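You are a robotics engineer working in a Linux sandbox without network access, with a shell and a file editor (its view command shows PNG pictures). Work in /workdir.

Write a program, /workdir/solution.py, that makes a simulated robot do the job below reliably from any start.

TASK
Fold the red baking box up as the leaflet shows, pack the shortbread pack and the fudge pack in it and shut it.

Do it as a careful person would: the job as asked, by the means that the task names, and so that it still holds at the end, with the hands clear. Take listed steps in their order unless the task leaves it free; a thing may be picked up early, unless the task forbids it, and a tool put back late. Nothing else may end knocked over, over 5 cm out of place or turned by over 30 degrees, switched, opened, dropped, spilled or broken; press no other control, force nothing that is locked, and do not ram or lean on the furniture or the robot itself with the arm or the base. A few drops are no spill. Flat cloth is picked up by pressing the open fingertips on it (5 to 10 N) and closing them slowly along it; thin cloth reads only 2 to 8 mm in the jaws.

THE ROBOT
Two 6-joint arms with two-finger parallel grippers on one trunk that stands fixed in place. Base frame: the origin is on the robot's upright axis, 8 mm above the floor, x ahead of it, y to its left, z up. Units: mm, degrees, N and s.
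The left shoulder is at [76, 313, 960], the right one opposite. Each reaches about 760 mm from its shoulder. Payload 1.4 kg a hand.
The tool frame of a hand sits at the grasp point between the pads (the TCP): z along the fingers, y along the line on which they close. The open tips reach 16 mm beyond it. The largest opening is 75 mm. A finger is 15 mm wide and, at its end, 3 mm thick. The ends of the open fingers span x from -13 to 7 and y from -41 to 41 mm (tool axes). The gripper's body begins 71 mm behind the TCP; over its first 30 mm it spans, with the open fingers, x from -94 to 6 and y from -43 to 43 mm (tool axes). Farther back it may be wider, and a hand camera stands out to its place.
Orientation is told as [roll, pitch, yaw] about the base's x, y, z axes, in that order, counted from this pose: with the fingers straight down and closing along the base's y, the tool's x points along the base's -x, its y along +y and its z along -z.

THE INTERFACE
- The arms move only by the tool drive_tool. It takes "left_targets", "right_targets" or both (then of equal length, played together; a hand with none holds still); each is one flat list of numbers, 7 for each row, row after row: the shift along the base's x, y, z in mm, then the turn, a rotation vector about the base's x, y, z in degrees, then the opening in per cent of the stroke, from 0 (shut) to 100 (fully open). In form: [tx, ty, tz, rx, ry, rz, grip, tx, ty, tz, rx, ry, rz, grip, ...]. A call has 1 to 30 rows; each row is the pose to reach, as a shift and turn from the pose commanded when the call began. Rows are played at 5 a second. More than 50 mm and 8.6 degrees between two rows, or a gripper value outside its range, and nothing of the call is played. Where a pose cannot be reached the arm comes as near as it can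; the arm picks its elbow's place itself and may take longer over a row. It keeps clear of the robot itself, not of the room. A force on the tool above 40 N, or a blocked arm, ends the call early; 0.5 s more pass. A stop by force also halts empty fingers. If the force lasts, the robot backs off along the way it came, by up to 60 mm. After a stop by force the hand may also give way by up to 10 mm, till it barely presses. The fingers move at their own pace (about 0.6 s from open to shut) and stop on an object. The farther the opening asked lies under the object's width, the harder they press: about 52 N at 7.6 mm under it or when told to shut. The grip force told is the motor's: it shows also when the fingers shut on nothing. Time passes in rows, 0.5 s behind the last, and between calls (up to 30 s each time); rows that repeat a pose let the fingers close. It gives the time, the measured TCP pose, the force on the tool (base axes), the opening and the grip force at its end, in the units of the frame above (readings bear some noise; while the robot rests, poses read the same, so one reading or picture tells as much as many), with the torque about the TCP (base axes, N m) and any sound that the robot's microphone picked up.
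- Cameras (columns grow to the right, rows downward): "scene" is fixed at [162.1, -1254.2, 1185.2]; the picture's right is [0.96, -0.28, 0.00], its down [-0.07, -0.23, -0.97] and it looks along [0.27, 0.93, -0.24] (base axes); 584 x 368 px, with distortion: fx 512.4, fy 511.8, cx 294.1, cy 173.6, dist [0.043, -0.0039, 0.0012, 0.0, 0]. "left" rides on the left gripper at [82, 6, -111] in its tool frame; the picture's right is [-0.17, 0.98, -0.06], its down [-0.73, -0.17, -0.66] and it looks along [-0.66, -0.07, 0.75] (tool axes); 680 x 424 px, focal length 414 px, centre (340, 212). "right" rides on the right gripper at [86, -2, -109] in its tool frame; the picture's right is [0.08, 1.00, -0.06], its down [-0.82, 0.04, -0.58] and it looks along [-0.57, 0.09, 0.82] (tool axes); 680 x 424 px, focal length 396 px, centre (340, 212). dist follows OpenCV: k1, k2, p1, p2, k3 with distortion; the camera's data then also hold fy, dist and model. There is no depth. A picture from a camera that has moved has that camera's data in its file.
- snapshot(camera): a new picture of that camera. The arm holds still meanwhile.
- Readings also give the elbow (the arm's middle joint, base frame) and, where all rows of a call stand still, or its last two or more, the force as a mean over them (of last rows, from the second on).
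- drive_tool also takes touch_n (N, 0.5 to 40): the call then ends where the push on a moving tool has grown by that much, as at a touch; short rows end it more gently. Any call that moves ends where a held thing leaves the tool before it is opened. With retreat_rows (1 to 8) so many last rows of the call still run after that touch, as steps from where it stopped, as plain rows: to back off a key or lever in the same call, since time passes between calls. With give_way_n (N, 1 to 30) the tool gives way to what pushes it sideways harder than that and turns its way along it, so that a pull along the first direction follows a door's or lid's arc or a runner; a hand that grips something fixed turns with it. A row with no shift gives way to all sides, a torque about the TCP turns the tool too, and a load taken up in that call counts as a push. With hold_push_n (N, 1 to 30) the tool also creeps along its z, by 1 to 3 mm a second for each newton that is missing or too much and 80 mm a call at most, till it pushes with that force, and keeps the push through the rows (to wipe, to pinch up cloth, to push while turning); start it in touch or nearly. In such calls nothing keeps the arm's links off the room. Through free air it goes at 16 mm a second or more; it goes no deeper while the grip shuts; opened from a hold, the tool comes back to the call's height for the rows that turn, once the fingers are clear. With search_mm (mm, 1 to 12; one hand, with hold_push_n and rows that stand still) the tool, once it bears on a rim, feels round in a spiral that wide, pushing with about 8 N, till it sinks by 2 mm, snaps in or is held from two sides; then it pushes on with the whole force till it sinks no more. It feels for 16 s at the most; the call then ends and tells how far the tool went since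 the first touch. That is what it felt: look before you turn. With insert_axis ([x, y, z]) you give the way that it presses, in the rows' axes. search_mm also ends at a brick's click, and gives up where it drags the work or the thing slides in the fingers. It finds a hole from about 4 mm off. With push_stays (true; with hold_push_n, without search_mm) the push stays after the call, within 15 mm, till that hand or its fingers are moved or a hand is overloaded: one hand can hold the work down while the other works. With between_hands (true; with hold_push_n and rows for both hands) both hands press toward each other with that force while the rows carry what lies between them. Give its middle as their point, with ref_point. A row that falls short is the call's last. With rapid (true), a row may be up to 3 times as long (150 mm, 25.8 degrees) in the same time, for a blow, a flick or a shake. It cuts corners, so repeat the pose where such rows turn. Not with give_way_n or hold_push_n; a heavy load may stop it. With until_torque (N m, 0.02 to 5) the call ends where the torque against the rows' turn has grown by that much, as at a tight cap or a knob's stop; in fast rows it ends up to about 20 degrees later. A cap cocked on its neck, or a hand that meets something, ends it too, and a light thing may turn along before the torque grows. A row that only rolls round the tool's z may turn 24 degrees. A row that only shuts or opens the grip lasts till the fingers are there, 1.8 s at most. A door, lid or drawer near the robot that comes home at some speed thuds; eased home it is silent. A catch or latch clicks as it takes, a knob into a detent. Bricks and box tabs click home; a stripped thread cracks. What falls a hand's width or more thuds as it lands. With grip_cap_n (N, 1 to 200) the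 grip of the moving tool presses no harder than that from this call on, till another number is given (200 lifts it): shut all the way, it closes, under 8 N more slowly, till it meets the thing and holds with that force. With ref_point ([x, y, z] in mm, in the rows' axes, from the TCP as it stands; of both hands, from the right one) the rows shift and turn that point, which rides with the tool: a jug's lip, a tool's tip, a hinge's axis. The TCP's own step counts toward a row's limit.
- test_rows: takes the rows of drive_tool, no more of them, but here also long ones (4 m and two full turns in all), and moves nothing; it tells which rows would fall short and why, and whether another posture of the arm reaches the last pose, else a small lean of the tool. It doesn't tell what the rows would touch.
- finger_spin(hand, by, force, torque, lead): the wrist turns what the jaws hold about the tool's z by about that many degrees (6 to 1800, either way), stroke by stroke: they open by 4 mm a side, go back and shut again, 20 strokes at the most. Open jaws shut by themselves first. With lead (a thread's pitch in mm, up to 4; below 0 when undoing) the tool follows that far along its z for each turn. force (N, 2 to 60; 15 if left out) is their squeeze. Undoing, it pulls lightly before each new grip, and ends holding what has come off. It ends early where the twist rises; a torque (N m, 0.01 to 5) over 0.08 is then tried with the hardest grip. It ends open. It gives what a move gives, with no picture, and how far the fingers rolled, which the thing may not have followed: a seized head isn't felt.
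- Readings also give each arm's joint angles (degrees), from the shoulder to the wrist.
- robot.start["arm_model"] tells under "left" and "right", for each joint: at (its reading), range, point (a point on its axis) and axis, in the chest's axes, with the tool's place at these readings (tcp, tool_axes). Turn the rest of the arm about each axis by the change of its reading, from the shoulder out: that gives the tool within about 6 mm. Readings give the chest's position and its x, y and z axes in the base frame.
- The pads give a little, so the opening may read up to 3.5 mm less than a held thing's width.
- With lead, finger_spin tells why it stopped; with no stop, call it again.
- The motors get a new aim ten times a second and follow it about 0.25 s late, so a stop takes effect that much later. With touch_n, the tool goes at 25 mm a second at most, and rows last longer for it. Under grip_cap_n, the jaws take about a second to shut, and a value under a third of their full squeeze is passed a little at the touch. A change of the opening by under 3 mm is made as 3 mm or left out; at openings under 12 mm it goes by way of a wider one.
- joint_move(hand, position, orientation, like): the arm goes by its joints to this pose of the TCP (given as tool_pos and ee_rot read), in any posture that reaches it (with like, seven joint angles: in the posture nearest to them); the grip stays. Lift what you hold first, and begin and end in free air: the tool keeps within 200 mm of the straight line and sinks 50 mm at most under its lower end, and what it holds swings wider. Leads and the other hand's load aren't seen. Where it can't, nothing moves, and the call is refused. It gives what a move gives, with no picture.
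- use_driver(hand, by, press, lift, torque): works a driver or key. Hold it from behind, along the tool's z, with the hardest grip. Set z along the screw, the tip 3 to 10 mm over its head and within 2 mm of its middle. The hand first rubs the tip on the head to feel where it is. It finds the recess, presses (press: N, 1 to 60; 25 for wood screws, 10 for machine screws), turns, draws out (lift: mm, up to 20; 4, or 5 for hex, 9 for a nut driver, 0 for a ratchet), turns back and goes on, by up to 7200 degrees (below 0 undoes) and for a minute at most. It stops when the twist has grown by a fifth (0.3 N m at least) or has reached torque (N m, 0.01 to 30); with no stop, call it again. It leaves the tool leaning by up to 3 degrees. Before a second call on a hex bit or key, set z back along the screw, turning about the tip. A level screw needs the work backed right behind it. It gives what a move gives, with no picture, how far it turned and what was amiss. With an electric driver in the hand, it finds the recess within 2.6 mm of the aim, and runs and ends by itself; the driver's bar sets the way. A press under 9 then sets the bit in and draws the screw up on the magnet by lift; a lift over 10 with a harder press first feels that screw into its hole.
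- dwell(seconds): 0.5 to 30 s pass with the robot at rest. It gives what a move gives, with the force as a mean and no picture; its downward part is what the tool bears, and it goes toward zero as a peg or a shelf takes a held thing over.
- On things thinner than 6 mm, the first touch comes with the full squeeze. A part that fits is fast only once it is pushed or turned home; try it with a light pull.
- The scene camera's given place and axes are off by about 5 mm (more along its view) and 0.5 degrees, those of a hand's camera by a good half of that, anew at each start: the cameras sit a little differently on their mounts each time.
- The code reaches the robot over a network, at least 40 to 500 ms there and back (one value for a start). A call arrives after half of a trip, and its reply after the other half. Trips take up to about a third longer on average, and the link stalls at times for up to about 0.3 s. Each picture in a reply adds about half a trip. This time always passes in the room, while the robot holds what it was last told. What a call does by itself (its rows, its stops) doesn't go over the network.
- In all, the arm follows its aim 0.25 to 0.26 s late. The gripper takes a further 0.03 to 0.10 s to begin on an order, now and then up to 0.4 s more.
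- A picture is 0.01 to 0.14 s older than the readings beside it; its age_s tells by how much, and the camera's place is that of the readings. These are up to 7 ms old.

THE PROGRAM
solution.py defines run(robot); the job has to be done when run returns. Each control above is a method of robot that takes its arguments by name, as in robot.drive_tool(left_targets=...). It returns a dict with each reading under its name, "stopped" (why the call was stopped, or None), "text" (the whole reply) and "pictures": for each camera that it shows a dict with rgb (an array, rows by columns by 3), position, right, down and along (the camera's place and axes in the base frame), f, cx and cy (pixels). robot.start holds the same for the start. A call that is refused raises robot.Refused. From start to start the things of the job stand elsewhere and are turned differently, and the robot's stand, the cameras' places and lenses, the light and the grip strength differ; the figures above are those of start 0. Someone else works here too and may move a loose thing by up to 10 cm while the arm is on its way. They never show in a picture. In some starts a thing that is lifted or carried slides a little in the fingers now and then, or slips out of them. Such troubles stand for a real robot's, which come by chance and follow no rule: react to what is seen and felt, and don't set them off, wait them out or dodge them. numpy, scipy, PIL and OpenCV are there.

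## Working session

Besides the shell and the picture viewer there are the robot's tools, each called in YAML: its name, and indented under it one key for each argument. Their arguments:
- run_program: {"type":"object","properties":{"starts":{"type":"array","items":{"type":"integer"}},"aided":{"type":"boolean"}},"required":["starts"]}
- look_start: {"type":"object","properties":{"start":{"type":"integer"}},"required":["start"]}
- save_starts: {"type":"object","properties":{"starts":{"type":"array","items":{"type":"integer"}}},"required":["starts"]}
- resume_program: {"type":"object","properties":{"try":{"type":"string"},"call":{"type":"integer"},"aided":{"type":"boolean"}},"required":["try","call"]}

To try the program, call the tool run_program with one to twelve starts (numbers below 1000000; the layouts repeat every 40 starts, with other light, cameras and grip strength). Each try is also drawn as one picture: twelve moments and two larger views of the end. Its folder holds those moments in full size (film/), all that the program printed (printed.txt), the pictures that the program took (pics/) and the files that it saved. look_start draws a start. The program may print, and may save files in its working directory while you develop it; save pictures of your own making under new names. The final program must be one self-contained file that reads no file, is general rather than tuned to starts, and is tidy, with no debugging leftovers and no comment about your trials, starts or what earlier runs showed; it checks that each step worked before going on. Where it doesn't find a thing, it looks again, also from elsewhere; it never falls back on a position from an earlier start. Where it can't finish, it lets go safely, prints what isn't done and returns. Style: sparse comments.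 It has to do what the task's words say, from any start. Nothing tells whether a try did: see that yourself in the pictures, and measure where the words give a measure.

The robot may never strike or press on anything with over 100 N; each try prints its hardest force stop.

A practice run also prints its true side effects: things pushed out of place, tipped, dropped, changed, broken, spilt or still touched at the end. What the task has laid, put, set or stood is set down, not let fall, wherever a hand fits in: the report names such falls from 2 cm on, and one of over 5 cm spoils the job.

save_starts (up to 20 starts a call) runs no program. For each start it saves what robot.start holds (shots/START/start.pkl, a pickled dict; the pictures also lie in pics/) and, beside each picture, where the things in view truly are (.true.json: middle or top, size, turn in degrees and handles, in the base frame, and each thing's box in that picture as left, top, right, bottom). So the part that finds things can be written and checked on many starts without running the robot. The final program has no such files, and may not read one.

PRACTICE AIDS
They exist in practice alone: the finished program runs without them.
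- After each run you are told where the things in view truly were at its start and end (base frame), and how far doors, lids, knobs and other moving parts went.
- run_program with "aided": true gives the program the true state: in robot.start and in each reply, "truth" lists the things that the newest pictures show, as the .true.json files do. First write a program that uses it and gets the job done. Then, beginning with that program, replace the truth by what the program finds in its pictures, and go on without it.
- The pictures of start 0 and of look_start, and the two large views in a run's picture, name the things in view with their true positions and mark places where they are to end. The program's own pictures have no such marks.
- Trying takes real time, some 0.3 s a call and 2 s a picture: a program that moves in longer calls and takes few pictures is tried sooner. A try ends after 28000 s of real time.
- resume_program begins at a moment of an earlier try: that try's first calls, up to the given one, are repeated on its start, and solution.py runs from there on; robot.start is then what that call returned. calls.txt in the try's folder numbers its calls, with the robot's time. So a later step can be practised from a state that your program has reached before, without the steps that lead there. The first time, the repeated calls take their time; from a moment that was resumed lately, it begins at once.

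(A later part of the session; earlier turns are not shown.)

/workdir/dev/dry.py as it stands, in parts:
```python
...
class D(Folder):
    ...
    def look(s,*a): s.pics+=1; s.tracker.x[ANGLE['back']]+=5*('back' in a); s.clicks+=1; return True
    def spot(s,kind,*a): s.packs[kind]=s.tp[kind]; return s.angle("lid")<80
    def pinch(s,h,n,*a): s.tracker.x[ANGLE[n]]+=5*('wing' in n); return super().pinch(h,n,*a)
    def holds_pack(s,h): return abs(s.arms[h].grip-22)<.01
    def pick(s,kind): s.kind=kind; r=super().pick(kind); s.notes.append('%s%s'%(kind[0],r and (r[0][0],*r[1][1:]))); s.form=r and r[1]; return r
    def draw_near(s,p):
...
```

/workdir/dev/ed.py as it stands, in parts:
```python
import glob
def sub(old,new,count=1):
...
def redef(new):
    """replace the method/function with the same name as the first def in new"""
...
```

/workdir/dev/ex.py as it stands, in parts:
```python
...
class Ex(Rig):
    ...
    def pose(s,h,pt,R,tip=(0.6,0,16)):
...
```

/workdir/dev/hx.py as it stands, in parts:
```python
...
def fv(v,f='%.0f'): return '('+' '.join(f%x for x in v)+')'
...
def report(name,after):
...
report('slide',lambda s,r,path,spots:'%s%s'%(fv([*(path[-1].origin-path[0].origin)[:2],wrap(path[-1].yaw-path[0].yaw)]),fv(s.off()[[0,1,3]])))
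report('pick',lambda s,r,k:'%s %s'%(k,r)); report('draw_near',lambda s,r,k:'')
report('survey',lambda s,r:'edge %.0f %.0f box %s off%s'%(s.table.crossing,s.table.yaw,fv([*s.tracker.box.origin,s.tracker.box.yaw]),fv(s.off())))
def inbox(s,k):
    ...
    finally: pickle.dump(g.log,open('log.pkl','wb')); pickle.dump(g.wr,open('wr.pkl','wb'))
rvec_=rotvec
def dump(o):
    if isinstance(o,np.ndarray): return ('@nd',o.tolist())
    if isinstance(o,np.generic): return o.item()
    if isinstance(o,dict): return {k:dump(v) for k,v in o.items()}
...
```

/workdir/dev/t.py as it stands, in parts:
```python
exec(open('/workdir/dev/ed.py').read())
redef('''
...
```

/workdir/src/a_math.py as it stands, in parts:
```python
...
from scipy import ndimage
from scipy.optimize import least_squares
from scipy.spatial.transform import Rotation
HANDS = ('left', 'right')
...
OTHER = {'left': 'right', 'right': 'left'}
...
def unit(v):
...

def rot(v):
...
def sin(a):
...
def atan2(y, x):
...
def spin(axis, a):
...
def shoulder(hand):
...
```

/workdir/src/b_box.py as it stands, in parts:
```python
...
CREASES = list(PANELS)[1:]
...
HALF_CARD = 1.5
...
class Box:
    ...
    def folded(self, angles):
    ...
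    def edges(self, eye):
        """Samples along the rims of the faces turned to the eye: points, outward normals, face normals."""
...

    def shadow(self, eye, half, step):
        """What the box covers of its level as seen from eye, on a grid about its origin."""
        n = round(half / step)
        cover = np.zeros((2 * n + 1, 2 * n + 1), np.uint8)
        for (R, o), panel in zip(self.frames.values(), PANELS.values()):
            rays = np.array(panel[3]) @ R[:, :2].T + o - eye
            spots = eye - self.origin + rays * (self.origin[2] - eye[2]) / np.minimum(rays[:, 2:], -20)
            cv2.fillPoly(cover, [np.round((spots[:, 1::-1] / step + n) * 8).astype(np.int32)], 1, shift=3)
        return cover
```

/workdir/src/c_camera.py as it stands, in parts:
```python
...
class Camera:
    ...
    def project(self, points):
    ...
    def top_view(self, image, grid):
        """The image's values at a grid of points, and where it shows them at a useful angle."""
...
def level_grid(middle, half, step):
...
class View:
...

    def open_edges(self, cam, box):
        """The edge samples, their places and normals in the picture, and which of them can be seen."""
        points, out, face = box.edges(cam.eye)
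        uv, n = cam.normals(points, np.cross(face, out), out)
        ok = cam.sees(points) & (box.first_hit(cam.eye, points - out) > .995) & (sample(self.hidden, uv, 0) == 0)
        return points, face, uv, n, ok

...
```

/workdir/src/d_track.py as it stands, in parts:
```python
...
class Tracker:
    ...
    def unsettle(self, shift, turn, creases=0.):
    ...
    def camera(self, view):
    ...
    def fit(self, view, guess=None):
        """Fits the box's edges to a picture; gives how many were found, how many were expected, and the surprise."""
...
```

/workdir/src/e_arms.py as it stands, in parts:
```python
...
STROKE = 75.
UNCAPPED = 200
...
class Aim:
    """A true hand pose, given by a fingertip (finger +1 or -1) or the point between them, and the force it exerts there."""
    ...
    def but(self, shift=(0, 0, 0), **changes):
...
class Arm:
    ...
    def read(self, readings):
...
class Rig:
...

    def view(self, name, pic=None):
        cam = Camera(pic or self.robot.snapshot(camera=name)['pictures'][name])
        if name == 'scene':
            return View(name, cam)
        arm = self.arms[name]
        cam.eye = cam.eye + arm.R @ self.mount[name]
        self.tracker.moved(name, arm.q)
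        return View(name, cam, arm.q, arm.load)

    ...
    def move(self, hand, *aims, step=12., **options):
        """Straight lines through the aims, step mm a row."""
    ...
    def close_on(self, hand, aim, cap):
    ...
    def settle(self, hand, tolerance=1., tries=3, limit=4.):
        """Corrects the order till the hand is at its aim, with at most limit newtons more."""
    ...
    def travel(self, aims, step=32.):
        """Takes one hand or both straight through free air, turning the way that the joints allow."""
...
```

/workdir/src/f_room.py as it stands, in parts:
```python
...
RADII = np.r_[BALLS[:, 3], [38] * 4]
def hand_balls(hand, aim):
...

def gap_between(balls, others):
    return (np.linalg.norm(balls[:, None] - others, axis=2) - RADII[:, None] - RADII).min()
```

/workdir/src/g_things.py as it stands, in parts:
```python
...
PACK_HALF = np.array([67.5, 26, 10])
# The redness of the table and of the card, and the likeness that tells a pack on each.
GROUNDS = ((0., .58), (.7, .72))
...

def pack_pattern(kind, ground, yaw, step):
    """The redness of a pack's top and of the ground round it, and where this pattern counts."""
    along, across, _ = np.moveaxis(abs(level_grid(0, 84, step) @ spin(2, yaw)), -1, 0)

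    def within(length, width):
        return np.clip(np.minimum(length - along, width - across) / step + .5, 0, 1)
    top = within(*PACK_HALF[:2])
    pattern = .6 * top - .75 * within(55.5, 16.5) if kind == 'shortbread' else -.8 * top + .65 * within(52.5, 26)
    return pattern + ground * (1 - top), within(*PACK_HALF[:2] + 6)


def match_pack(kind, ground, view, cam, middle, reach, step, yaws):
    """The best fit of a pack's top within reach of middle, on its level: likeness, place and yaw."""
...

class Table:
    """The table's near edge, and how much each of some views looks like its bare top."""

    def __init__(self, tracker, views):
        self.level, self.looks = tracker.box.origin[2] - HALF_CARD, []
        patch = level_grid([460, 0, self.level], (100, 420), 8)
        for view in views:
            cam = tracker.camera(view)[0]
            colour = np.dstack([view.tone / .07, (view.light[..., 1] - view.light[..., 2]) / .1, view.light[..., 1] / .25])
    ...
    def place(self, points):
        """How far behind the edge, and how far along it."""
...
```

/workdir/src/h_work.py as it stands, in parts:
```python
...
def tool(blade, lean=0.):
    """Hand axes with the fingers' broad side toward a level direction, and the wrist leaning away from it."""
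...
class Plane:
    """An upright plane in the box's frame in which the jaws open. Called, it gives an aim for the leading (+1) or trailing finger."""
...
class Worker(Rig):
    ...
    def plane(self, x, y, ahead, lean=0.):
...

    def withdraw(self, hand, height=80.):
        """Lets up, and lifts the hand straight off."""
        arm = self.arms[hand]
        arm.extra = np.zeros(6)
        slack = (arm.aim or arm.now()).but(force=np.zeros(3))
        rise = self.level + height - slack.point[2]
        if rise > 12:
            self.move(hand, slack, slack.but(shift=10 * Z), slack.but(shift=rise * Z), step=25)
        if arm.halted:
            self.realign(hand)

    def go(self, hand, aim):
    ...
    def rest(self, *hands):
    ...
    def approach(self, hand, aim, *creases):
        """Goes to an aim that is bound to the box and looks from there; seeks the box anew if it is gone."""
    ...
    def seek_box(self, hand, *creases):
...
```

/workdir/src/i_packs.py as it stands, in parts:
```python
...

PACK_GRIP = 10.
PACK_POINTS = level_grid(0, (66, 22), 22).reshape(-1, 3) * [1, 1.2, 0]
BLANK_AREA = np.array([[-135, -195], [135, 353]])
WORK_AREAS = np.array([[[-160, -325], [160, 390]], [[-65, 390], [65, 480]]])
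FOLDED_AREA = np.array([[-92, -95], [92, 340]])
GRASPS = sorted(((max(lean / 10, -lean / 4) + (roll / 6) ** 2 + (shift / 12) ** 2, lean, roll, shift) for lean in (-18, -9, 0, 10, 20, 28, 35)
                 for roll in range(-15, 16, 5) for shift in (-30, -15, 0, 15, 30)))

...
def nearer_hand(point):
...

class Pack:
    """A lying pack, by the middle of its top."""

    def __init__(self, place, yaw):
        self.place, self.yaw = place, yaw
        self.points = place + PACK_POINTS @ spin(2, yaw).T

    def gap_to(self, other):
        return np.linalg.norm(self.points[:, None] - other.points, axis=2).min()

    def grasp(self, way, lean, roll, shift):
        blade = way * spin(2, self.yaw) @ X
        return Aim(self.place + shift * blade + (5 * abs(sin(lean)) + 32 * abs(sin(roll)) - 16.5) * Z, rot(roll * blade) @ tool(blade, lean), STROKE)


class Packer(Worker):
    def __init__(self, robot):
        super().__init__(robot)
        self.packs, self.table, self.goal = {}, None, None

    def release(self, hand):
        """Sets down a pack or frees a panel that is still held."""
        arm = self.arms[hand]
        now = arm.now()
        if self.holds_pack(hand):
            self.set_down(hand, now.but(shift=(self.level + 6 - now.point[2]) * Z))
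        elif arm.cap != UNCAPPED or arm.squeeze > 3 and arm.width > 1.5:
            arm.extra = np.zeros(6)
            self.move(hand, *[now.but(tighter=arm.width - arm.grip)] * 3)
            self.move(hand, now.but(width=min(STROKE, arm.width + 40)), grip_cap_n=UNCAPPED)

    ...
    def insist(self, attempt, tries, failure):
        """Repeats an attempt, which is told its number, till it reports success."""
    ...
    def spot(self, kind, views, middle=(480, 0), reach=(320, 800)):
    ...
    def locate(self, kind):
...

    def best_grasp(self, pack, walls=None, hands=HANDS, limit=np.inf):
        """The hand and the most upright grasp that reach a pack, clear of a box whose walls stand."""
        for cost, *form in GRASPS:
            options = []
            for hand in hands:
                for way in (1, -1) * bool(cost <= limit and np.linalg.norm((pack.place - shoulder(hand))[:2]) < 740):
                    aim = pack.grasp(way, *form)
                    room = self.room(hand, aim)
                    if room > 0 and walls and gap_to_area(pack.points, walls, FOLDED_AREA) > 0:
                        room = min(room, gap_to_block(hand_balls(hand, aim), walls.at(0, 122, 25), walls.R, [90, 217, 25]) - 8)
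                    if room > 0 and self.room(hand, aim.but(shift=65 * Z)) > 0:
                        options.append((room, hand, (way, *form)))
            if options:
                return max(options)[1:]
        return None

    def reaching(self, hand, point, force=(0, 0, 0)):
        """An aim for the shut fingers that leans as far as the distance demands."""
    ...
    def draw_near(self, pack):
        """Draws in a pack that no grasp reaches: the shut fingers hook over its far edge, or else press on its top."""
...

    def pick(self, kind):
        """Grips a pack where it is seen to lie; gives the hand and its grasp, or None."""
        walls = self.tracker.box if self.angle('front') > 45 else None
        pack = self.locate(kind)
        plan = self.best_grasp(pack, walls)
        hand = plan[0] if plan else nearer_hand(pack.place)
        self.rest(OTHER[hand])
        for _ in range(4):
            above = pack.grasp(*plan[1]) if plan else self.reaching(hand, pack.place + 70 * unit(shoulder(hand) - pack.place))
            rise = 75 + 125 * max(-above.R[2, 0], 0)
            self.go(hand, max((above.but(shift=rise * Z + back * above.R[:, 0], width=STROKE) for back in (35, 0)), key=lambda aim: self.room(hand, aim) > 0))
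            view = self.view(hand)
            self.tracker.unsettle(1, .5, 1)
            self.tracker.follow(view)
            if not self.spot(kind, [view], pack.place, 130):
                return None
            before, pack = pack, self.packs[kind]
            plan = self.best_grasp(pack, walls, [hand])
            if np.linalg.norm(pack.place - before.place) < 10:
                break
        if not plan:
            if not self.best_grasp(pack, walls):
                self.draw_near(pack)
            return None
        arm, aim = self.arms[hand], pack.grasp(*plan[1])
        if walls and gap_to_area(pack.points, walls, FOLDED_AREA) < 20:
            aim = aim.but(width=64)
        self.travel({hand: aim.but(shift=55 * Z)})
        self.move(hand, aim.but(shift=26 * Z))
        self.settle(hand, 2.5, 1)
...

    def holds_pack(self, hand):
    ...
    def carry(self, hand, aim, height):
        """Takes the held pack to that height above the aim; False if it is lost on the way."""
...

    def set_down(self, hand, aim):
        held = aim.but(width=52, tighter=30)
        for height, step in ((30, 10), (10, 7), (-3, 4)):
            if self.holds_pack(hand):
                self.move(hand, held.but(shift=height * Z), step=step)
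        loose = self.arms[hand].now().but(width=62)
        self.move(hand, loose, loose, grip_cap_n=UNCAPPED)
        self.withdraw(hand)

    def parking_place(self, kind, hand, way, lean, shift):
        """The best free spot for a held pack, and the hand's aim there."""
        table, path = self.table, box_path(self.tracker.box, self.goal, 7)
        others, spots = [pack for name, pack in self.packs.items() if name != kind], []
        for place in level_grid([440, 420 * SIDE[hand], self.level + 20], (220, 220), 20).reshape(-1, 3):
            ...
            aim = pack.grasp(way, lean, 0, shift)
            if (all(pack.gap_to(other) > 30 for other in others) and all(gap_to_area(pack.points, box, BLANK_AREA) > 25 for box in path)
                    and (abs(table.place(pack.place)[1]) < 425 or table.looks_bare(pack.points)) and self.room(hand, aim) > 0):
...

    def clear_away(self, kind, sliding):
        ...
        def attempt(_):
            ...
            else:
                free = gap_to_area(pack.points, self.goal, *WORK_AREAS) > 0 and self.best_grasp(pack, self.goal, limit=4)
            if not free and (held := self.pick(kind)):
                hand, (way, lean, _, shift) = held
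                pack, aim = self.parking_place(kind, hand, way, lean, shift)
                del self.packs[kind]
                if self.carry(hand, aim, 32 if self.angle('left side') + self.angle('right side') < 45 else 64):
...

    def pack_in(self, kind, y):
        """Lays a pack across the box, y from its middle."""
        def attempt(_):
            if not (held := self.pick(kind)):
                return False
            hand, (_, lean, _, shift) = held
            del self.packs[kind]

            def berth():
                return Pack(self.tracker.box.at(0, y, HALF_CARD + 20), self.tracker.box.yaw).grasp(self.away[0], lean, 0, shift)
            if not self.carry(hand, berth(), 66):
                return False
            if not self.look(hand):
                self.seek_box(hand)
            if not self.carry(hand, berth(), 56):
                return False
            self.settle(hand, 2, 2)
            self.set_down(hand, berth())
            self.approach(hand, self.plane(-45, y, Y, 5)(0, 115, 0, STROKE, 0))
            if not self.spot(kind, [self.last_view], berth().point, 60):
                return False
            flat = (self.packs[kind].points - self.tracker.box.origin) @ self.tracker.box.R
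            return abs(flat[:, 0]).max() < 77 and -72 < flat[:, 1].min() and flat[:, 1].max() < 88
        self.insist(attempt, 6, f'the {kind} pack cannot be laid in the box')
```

```bash
cd /workdir && export OMP_NUM_THREADS=1 && mkdir -p dev/bak && cp -r src dev/bak/src_082 && cat > dev/e1.py <<'E'
exec(open('/workdir/dev/ed.py').read())
sub("from scipy.optimize import least_squares","from scipy.optimize import least_squares, minimize")
sub('''class Table:''','''def fit_fallen_pack(kind, sights, middle):
    """The likeness and pose of a pack that may lean on the box or lie on top of it, from several views and their cameras."""
    pattern, mask = pack_pattern(kind, .35, 0, 3.)
    pattern, flat = pattern[mask > .5], level_grid(0, 84, 3.)[mask > .5]

    def misfit(pose):
        points, scores = (flat @ Pack(pose[:3], *pose[3:]).R.T + pose[:3])[None], []
        for view, cam in sights:
            (tone,), (shown,) = cam.top_view(view.tone, points)
            shown &= cam.top_view(view.dark, points)[0][0] == 0
            (tt, tp), (_, pp) = np.cov(tone, pattern, aweights=shown + 1e-6, bias=True)
            scores.append(tp / np.sqrt((tt + .004) * max(pp, pattern.var())) * min(1, 1.6 * shown.mean()))
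        return -np.mean(sorted(scores)[-2:])
    matches = [match_pack(kind, .35, view, cam, middle + height * Z, 110, 4., np.arange(0, 180, 7.5)) for view, cam in sights for height in (22, 42, 64)]
    guesses = sorted(([*place, yaw, *tilt] for _, place, yaw in matches for tilt in ((0, 0), (22, 0), (-22, 0), (0, 35), (0, -35))), key=misfit)
    fits = [minimize(misfit, pose, method='Nelder-Mead', tol=.05, options={'initial_simplex': pose + 8 * np.eye(7, 6)}) for pose in guesses[:8]]
    best = min(fits, key=lambda fit: fit.fun)
    return -best.fun, Pack(best.x[:3], *best.x[3:])


class Table:''')
s=open('/workdir/src/i_packs.py').read()
a=s.index('class Pack:'); b=s.index('class Packer(')
s=s[:a]+s[b:]
s=s.replace("PACK_POINTS = level_grid(0, (66, 22), 22).reshape(-1, 3) * [1, 1.2, 0]\n","").replace("FOLDED_AREA = np.array([[-92, -95], [92, 340]])\n","READY_TO_PACK = {name: 90 * (name not in ('back', 'lid')) for name in CREASES}\n")
s=s.replace("for shift in (-30, -15, 0, 15, 30)))","for shift in (-30, -15, 0, 15, 30)))")
open('/workdir/src/i_packs.py','w').write(s)
sub("# The redness of the table and","PACK_POINTS = level_grid(0, (66, 22), 22).reshape(-1, 3) * [1, 1.2, 0]\n# The redness of the table and")
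sub('''def pack_pattern(''','''class Pack:
    """A pack, by the middle of its top."""

    def __init__(self, place, yaw, pitch=0., roll=0.):
        self.place, self.yaw, self.pitch, self.roll = np.array(place, float), yaw, pitch, roll
        self.R = spin(2, yaw) @ spin(1, pitch) @ spin(0, roll)
        self.points = self.place + PACK_POINTS @ self.R.T

    def gap_to(self, points):
        return np.linalg.norm((self.points[:, None] - points)[..., :2], axis=2).min(initial=np.inf)

    def grasp(self, way, lean, roll, shift):
        blade = way * spin(2, self.yaw) @ X
        point = self.place + self.R @ [way * shift, 0, -PACK_HALF[2]] + (5 * abs(sin(lean)) + 32 * abs(sin(roll)) - 6.5) * Z
        return Aim(point, rot((roll + way * self.roll) * blade) @ tool(blade, lean), STROKE)


def pack_pattern(''')
sub('''def gap_between(balls, others):
    return (np.linalg.norm(balls[:, None] - others, axis=2) - RADII[:, None] - RADII).min()''','''def gap_to_points(balls, points):
    return (np.linalg.norm(balls[:, None] - points, axis=2) - RADII[:, None]).min(initial=np.inf)''')
sub("rvec_=rotvec\n","rvec_=rotvec\ndef gap_between(balls, others):\n    return (np.linalg.norm(balls[:, None] - others, axis=2) - RADII[:, None] - RADII).min()\n")
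sub('''    def shadow(self, eye''','''    def walls(self):
        """Points on the panels that stand up."""
        points = np.vstack([self.edges(self.origin)[0] - depth * Z for depth in (0, 12, 24)])
        return points[points[:, 2] > self.origin[2] + 10]

    def shadow(self, eye''')
sub('''    def open_edges(self, cam, box):''','''    def hide(self, points):
        cv2.fillConvexPoly(self.hidden, cv2.convexHull(np.int32(self.cam.project(points))), 1)
        self.card *= self.hidden == 0

    def open_edges(self, cam, box):''')
sub('''    def release(self, hand):''','''    def view(self, name, pic=None):
        view = super().view(name, pic)
        if name in HANDS and self.holds_pack(name):
            arm = self.arms[name]
            view.hide(arm.p + 1.3 * Pack((0, 0, 0), atan2(arm.R[1, 0], arm.R[0, 0])).points)
        return view

    def release(self, hand):''')
redef('''
    def best_grasp(self, pack, obstacles, hands=HANDS, limit=np.inf):
        """The hand and the most upright grasp that reach a pack."""
        slack = 3 if pack.gap_to(obstacles) < NEAR else -8
        for cost, *form in GRASPS:
            options = []
            for hand in hands:
                for way in (1, -1) * bool(cost <= limit and np.linalg.norm((pack.place - shoulder(hand))[:2]) < 740):
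                    aim = pack.grasp(way, *form).but(width=NARROW)
                    room = self.room(hand, aim)
                    if room > 0:
                        room = min(room, gap_to_points(hand_balls(hand, aim), obstacles) + slack)
                    if room > 0 and self.room(hand, aim.but(shift=65 * Z)) > 0:
                        options.append((room, hand, (way, *form)))
            if options:
                return max(options)[1:]
        return None
''')
sub("PACK_GRIP = 10.\n","PACK_GRIP = 10.\nNEAR, NARROW = 45., 64.\n")
redef('''
    def pick(self, kind):
        """Grips a pack where it is seen to lie; gives the hand and the way, lean and shift with which it holds it, or None."""
        pack, walls = self.locate(kind), self.tracker.box.walls()
        plan = self.best_grasp(pack, walls)
        hand = plan[0] if plan else nearer_hand(pack.place)
        self.rest(OTHER[hand])
        if not (self.examine if pack.gap_to(walls) < NEAR else self.home_in)(hand, kind):
            return None
        pack, obstacles = self.packs[kind], self.obstacles(kind)
        plan, hemmed = self.best_grasp(pack, obstacles, [hand]), pack.gap_to(obstacles) < NEAR
        if not plan:
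            if not self.best_grasp(pack, obstacles[:0] if hemmed else obstacles):
                self.draw_near(pack)
            elif not self.best_grasp(pack, obstacles):
                self.pry(pack, obstacles)
            return None
        way, lean, _, shift = plan[1]
        arm, aim = self.arms[hand], pack.grasp(*plan[1]).but(width=NARROW if hemmed else STROKE)
        self.travel({hand: aim.but(shift=(70 if hemmed else 55) * Z)})
        self.move(hand, aim.but(shift=26 * Z))
        self.settle(hand, 2.5, 1 + hemmed)
        self.move(hand, aim, step=7)
        self.close_on(hand, aim.but(width=52, tighter=30), PACK_GRIP)
        if self.holds_pack(hand):
            return hand, way, np.clip(lean + way * pack.pitch, -18, 35), shift
        self.move(hand, arm.now().but(width=aim.width), grip_cap_n=UNCAPPED)
        return None
''')
sub("        plan = self.best_grasp(pack, walls)\n","        plan = self.best_grasp(pack, self.obstacles(kind))\n")
sub("        pack, walls = self.locate(kind), self.tracker.box.walls()\n","        pack = self.locate(kind)\n")
sub("if pack.gap_to(walls) < NEAR else","if pack.gap_to(self.tracker.box.walls()) < NEAR else")
sub('''    def pick(self, kind):''','''    def pry(self, pack, obstacles):
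        """Parts a pack from what hems it in: one finger draws it off by its top while the other pushes the wall away."""
        hand, box = nearer_hand(pack.place), self.tracker.box
        toward = unit((min(obstacles - pack.place, key=np.linalg.norm) @ box.R) * [1, 1, 0])
        blade = max((np.cross(toward, s * Z) for s in (1, -1)), key=lambda blade: box.R @ blade @ (pack.place - shoulder(hand)))
        middle = (pack.place - box.origin) @ box.R
        at, top = Plane(self.tracker, middle, toward, blade, 10), middle[2]
        self.go(hand, at(0, 90, 12))
        self.move(hand, at(0, top + 10, 12))
        self.move(hand, at(0, top, 12), at(0, top, 12, press=5), at(-8, top, 12, 54, -1, -1, 5), at(-8, top + 5, 12, 44, -1), step=4)
        self.tracker.unsettle(10, 3)

    def home_in(self, hand, kind):
        """Follows a lying pack till it is seen from right over its grasp."""
        for _ in range(4):
            pack = self.packs[kind]
            plan = self.best_grasp(pack, self.obstacles(kind), [hand])
            above = pack.grasp(*plan[1]) if plan else self.reaching(hand, pack.place + 70 * unit(shoulder(hand) - pack.place))
            rise = 75 + 125 * max(-above.R[2, 0], 0)
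            self.go(hand, self.first_within_reach(hand, [above.but(shift=rise * Z + back * above.R[:, 0], width=STROKE) for back in (35, 0)]))
            self.look(hand)
            if not self.spot(kind, [self.last_view], pack.place, 130) or np.linalg.norm(self.packs[kind].place - pack.place) < 10:
                break
        return kind in self.packs

    def examine(self, hand, kind):
        """Looks from three sides at a pack that may have fallen against the box."""
        middle, sights = np.array([*self.packs.pop(kind).place[:2], self.level]), []
        out = unit((middle - shoulder(hand)) * [1, 1, 0])
        self.tracker.unsettle(4, 2)
        for turn in (-70, 70, 0):
            blade = spin(2, turn) @ out
            self.approach(hand, self.first_within_reach(hand, [Aim(middle - 45 * blade - back * out + 150 * Z, tool(blade), STROKE) for back in range(0, 200, 20)]))
            sights.append((self.last_view, self.tracker.camera(self.last_view)[0]))
        likeness, pack = fit_fallen_pack(kind, sights, middle)
        if likeness > .73:
            self.packs[kind] = pack
        return kind in self.packs

    def pick(self, kind):''')
sub('''    def best_grasp(self''','''    def obstacles(self, kind):
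        return np.vstack([self.tracker.box.walls(), *(pack.points for name, pack in self.packs.items() if name != kind)])

    def best_grasp(self''')
sub('''    def withdraw(self, hand''','''    def first_within_reach(self, hand, aims):
        return next((aim for aim in aims if self.room(hand, aim) > 0), aims[0])

    def withdraw(self, hand''')
sub("others, spots = [pack for name, pack in self.packs.items() if name != kind], []","obstacles, spots = self.obstacles(kind), []")
sub("if (all(pack.gap_to(other) > 30 for other in others) and all(","if (pack.gap_to(obstacles) > 30 and all(")
sub("self.best_grasp(pack, self.goal, limit=4)","self.best_grasp(pack, self.goal.folded(READY_TO_PACK).walls(), limit=4)")
sub("                hand, (way, lean, _, shift) = held\n                pack, aim = self.parking_place(kind, hand, way, lean, shift)\n","                hand, (pack, aim) = held[0], self.parking_place(kind, *held)\n")
redef('''
    def pack_in(self, kind, y):
        """Lays a pack across the box, y from its middle."""
        def berth():
            return Pack(self.tracker.box.at(0, y, HALF_CARD + 20), self.tracker.box.yaw)

        def lay(hand, form):
            if not self.carry(hand, berth().grasp(*form), 66):
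                return False
            if not self.look(hand):
                self.seek_box(hand)
            if not self.carry(hand, berth().grasp(*form), 56):
                return False
            self.settle(hand, 2, 2)
            return self.set_down(hand, berth().grasp(*form))

        def attempt(_):
            if not (held := self.pick(kind)):
                return False
            hand, _, lean, shift = held
            try:
                if not lay(hand, (self.away[0], lean, 0, shift)):
                    return False
            finally:
                now = self.arms[hand].now()
                self.packs[kind] = Pack([*now.point[:2], self.level + 20], atan2(now.R[1, 0], now.R[0, 0]))
            self.approach(hand, self.plane(-45, y, Y, 5)(0, 115, 0, STROKE, 0))
            if not self.spot(kind, [self.last_view], berth().place, 60):
                self.packs[kind] = berth()
                return False
            flat = (self.packs[kind].points - self.tracker.box.origin) @ self.tracker.box.R
            return abs(flat[:, 0]).max() < 77 and -72 < flat[:, 1].min() and flat[:, 1].max() < 88
        self.insist(attempt, 9, f'the {kind} pack cannot be laid in the box')
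''')
redef('''
    def set_down(self, hand, aim):
        """False if the pack slips out on the way down."""
        gently = all(self.holds_pack(hand) and self.move(hand, aim.but(shift=height * Z, width=52, tighter=30), step=step)
                     for height, step in ((30, 10), (10, 7), (-3, 4)))
        loose = self.arms[hand].now().but(width=62)
        self.move(hand, loose, loose, grip_cap_n=UNCAPPED)
        self.withdraw(hand)
        return gently
''')
sub("report('pick',lambda s,r,k:'%s %s'%(k,r)); report('draw_near',lambda s,r,k:'')","report('pick',lambda s,r,k:'%s %s'%(k,r and (r[0][0],*map(int,r[1:])))); report('draw_near',lambda s,r,k:''); report('pry',lambda s,r,*a:inbox(s,'shortbread')+inbox(s,'fudge')); report('examine',lambda s,r,h,k:'%s %s %s'%(k,inbox(s,k),r and fv([*(s.packs[k].place-10*s.packs[k].R[:,2]-s.tracker.box.origin)@s.tracker.box.R,(s.packs[k].yaw-s.tracker.box.yaw)%180,s.packs[k].pitch,s.packs[k].roll])))")
E
grep -n "gap_between" src/*.py; python3 dev/e1.py; sed -i "s/(r\[0\]\[0\],\*r\[1\]\[1:\])/(r[0][0],int(r[2]),r[3])/; s/s.form=r and r\[1\]/s.form=r/; s/    def spot(s,kind,\*a)/    def examine(s,h,kind): s.notes.append('EXAMINE'); return s.home_in(h,kind)\n    def pry(s,*a): s.notes.append('PRY'); super().pry(*a)\n    def spot(s,kind,*a)/" dev/dry.py; python3 dev/dry.py arr "range(40)" | sed -E 's/slide\[[^]]*\]/S/g' | cut -c1-150
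```

```text
src/f_room.py:29:def gap_between(balls, others):
0 f(r,35,-15) >(605 -280) S s(l,0,0) >(580 200) f(r,20,0) > EXAMINE f(r,0,0) > EXAMINE f(r,0,0) > EXAMINE f(r,0,0) > EXAMINE f(r,0,0) > EXAMINE f(r,0,
1 S f(l,35,0) >(620 240) s(r,20,0) > EXAMINE s(r,0,0) > EXAMINE s(r,0,0) > EXAMINE s(r,0,0) > EXAMINE s(r,0,0) > EXAMINE s(r,0,0) > EXAMINE s(r,0,0) >
2 s(l,0,0) >(540 420) S f(r,0,0) > EXAMINE f(r,0,0) > EXAMINE f(r,0,0) > EXAMINE f(r,0,0) > EXAMINE f(r,0,0) > EXAMINE f(r,0,0) > EXAMINE f(r,0,0) > E
3 s(l,0,0) >(420 400) S f(r,0,0) >(580 -200) s(l,0,0) > EXAMINE s(r,0,0) > EXAMINE s(r,0,0) > EXAMINE s(r,0,0) > EXAMINE s(r,0,0) > EXAMINE s(r,0,0) >
4 S s(l,0,0) >(580 200) f(r,28,0) > EXAMINE f(r,0,0) > EXAMINE f(r,0,0) > EXAMINE f(r,0,0) > EXAMINE f(r,0,0) > EXAMINE f(r,0,0) > EXAMINE f(r,0,0) > 
5 f(l,20,0) >(620 300) S f(l,20,0) > EXAMINE f(r,0,0) > EXAMINE f(r,0,0) > EXAMINE f(r,0,0) > EXAMINE f(r,0,0) > EXAMINE f(r,0,0) > EXAMINE f(r,0,0) >
6 f(l,0,0) >(520 440) S s(r,0,0) > EXAMINE s(r,0,0) > EXAMINE s(r,0,0) > EXAMINE s(r,0,0) > EXAMINE s(r,0,0) > EXAMINE s(r,0,0) > EXAMINE s(r,0,0) > E
7 f(l,0,0) >(580 260) S s(r,0,0) > EXAMINE s(r,0,0) > EXAMINE s(r,0,0) > EXAMINE s(r,0,0) > EXAMINE s(r,0,0) > EXAMINE s(r,0,0) > EXAMINE s(r,0,0) > E
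8 s(l,0,0) >(400 440) S s(l,0,0) > EXAMINE s(r,0,0) > EXAMINE s(r,0,0) > EXAMINE s(r,0,0) > EXAMINE s(r,0,0) > EXAMINE s(r,0,0) > EXAMINE s(r,0,0) > E
9 S s(l,0,0) >(500 440) f(r,0,0) >(420 -400) f(r,0,0) > EXAMINE f(r,0,0) > EXAMINE f(r,0,0) > EXAMINE f(r,0,0) > EXAMINE f(r,0,0) > EXAMINE f(r,0,0) >
10 S f(r,28,0) > EXAMINE f(r,0,0) > EXAMINE f(r,0,0) > EXAMINE f(r,0,0) > EXAMINE f(r,0,0) > EXAMINE f(r,0,0) > EXAMINE f(r,0,0) > EXAMINE f(r,0,0) > 
11 f(l,10,0) >(500 440) S s(r,0,0) > EXAMINE s(r,0,0) > EXAMINE s(r,0,0) > EXAMINE s(r,0,0) > EXAMINE s(r,0,0) > EXAMINE s(r,0,0) > EXAMINE s(r,0,0) >
12 S s(r,0,0) > EXAMINE s(r,0,0) > EXAMINE s(r,0,0) > EXAMINE s(r,0,0) > EXAMINE s(r,0,0) > EXAMINE s(r,0,0) > EXAMINE s(r,0,0) > EXAMINE s(r,0,0) > E
13 s(l,0,0) >(580 200) S f(r,0,0) >(420 -400) f(r,0,0) > EXAMINE f(r,0,0) > EXAMINE f(r,0,0) > EXAMINE f(r,0,0) > EXAMINE f(r,0,0) > EXAMINE f(r,0,0) 
14 S draw fNone f(r,0,0) >(460 -400) f(r,0,0) > EXAMINE f(r,0,0) > EXAMINE f(r,0,0) > EXAMINE f(r,0,0) > EXAMINE f(r,0,0) > EXAMINE f(r,0,0) > EXAMINE
15 f(r,0,0) >(520 -440) S s(l,0,0) >(440 400) s(l,0,0) > EXAMINE s(r,0,0) > EXAMINE s(r,0,0) > EXAMINE s(r,0,0) > EXAMINE s(r,0,0) > EXAMINE s(r,0,0) 
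16 s(r,20,0) >(480 -400) f(l,0,0) >(540 400) S s(r,0,0) > EXAMINE s(r,0,0) > EXAMINE s(r,0,0) > EXAMINE s(r,0,0) > EXAMINE s(r,0,0) > EXAMINE s(r,0,0)
17 s(r,0,0) >(580 -360) f(l,0,0) >(500 440) S s(r,0,0) > EXAMINE s(r,0,0) > EXAMINE s(r,0,0) > EXAMINE s(r,0,0) > EXAMINE s(r,0,0) > EXAMINE s(r,0,0) 
18 s(r,0,0) >(500 -440) S f(l,0,0) >(420 400) f(l,0,0) > EXAMINE f(r,0,0) > EXAMINE f(r,0,0) > EXAMINE f(r,0,0) > EXAMINE f(r,0,0) > EXAMINE f(r,0,0) 
19 s(r,0,0) >(540 -440) S f(l,0,0) >(420 400) f(l,0,0) > EXAMINE f(l,0,0) > EXAMINE f(l,0,0) > EXAMINE f(l,0,0) > EXAMINE f(l,0,0) > EXAMINE f(l,0,0) 
20 f(l,20,0) >(580 300) S s(r,0,0) >(420 -400) s(r,0,0) > EXAMINE s(r,0,0) > EXAMINE s(r,0,0) > EXAMINE s(r,0,0) > EXAMINE s(r,0,0) > EXAMINE s(r,0,0)
21 s(l,0,0) >(580 200) S f(r,0,0) > EXAMINE f(r,0,0) > EXAMINE f(r,0,0) > EXAMINE f(r,0,0) > EXAMINE f(r,0,0) > EXAMINE f(r,0,0) > EXAMINE f(r,0,0) > 
22 f(l,0,0) >(440 400) S f(l,0,0) > EXAMINE f(l,0,0) > EXAMINE f(l,0,0) > EXAMINE f(l,0,0) > EXAMINE f(l,0,0) > EXAMINE f(l,0,0) > EXAMINE f(l,0,0) > 
23 f(l,20,0) >(540 400) S s(r,0,0) > EXAMINE s(r,0,0) > EXAMINE s(r,0,0) > EXAMINE s(r,0,0) > EXAMINE s(r,0,0) > EXAMINE s(r,0,0) > EXAMINE s(r,0,0) >
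24 S draw sNone s(r,0,0) >(420 -400) s(r,0,0) > EXAMINE s(r,0,0) > EXAMINE s(r,0,0) > EXAMINE s(r,0,0) > EXAMINE s(r,0,0) > EXAMINE s(r,0,0) > EXAMINE
25 s(l,0,0) >(380 500) S f(r,0,0) > EXAMINE f(r,0,0) > EXAMINE f(r,0,0) > EXAMINE f(r,0,0) > EXAMINE f(r,0,0) > EXAMINE f(r,0,0) > EXAMINE f(r,0,0) > 
26 s(l,0,0) >(520 440) f(r,0,0) >(420 -400) S f(r,0,0) > EXAMINE f(r,0,0) > EXAMINE f(r,0,0) > EXAMINE f(r,0,0) > EXAMINE f(r,0,0) > EXAMINE f(r,0,0) 
27 f(l,0,0) >(380 500) S s(r,10,0) >(420 -400) s(r,0,0) > EXAMINE s(r,0,0) > EXAMINE s(r,0,0) > EXAMINE s(r,0,0) > EXAMINE s(r,0,0) > EXAMINE s(r,0,0)
28 s(l,0,0) >(580 240) S f(r,0,0) >(420 -400) f(r,0,0) > EXAMINE f(r,0,0) > EXAMINE f(r,0,0) > EXAMINE f(r,0,0) > EXAMINE f(r,0,0) > EXAMINE f(r,0,0) 
29 f(r,0,0) >(340 -420) S f(r,0,0) > EXAMINE f(r,0,0) > EXAMINE f(r,0,0) > EXAMINE f(r,0,0) > EXAMINE f(r,0,0) > EXAMINE f(r,0,0) > EXAMINE f(r,0,0) >
30 s(l,0,0) >(500 440) f(r,0,0) >(420 -440) S f(r,0,0) > EXAMINE f(r,0,0) > EXAMINE f(r,0,0) > EXAMINE f(r,0,0) > EXAMINE f(r,0,0) > EXAMINE f(r,0,0) 
31 S f(l,0,0) >(580 200) s(r,0,0) > EXAMINE s(r,0,0) > EXAMINE s(r,0,0) > EXAMINE s(r,0,0) > EXAMINE s(r,0,0) > EXAMINE s(r,0,0) > EXAMINE s(r,0,0) > 
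32 S f(r,35,-15) >(605 -220) f(r,20,0) > EXAMINE f(r,0,0) > EXAMINE f(r,0,0) > EXAMINE f(r,0,0) > EXAMINE f(r,0,0) > EXAMINE f(r,0,0) > EXAMINE f(r,0,
33 f(l,10,0) >(540 400) S s(r,0,0) > EXAMINE s(r,0,0) > EXAMINE s(r,0,0) > EXAMINE s(r,0,0) > EXAMINE s(r,0,0) > EXAMINE s(r,0,0) > EXAMINE s(r,0,0) >
34 s(l,0,0) >(540 440) S f(r,35,0) >(640 -200) f(r,28,0) > EXAMINE f(r,0,0) > EXAMINE f(r,0,0) > EXAMINE f(r,0,0) > EXAMINE f(r,0,0) > EXAMINE f(r,0,0
35 s(l,0,0) >(380 500) f(r,0,0) >(580 -200) S f(r,0,0) > EXAMINE f(r,0,0) > EXAMINE f(r,0,0) > EXAMINE f(r,0,0) > EXAMINE f(r,0,0) > EXAMINE f(r,0,0) 
36 s(r,0,0) >(420 -400) f(l,0,0) >(380 500) S s(r,0,0) > EXAMINE s(r,0,0) > EXAMINE s(r,0,0) > EXAMINE s(r,0,0) > EXAMINE s(r,0,0) > EXAMINE s(r,0,0) 
37 f(r,20,0) >(280 -580) S draw sNone s(l,-18,0) >(480 440) s(l,0,0) > EXAMINE s(r,0,0) > EXAMINE s(r,0,0) > EXAMINE s(r,0,0) > EXAMINE s(r,0,0) > EXA
38 f(l,0,0) >(420 400) S f(l,0,0) > EXAMINE f(r,0,0) > EXAMINE f(r,0,0) > EXAMINE f(r,0,0) > EXAMINE f(r,0,0) > EXAMINE f(r,0,0) > EXAMINE f(r,0,0) > 
39 s(r,0,0) >(420 -400) S f(l,0,0) >(500 440) s(r,0,0) > EXAMINE s(r,0,0) > EXAMINE s(r,0,0) > EXAMINE s(r,0,0) > EXAMINE s(r,0,0) > EXAMINE s(r,0,0) 
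home_in:172 j3 0:-3 37:-7 
home_in:172 order 0:-3 37:-3 
pick:210 j3 0:-3 37:-5 
pick:210 order 0:-3 37:-3 
rest:78 j3 0:-3 3:-2 31:-2 
rest:78 order 0:-3 3:-4 4:-3 17:-3 31:-4 
rest:79 j4 0:1 3:-4 4:-4 31:-4 
attempt:335 j4 2:-4 7:-3 19:-4 20:-6 21:-4 28:-3 34:-3 
attempt:335 order 2:-4 7:-3 13:-3 16:-3 19:-4 20:-6 21:-4 28:-4 +2
set_down:237 j3 3:-2 16:-5 19:-2 21:-2 31:-2 37:0 
set_down:237 order 3:-3 16:-3 19:-3 20:-4 21:-3 31:-3 37:-0 
rest:78 j4 3:-3 4:-3 17:-3 31:-4 37:2 
rest:79 order 3:-4 4:-4 31:-4 
slide:281 trunk 4:34 25:22 26:32 27:32 28:46 
slide:282 trunk 4:32 25:20 26:30 27:29 28:44 39:51 
slide:289 trunk 4:35 25:34 26:51 27:36 
set_down:237 j4 4:2 20:-3 
attempt:336 j4 7:3 13:2 20:-6 21:-4 28:3 34:1 35:3 
look_round:86 j4 9:3 
attempt:335 j3 13:-3 16:-7 19:-2 21:-2 35:-2 
carry:228 j3 16:-2 19:-7 
carry:228 order 16:-3 19:-3 
<genexpr>:233 j3 16:-2 
<genexpr>:233 order 16:-3 
attempt:336 j3 16:-2 19:-2 
attempt:336 order 16:-3 19:-3 20:-6 21:-4 
home_in:172 trunk 25:37 27:35 
pick:210 trunk 25:44 27:41 
pick:211 trunk 25:52 27:41 
pick:213 trunk 25:51 27:40 
close_on:177 trunk 25:51 27:40 
carry:226 trunk 25:51 27:40 
carry:228 trunk 27:47 
```

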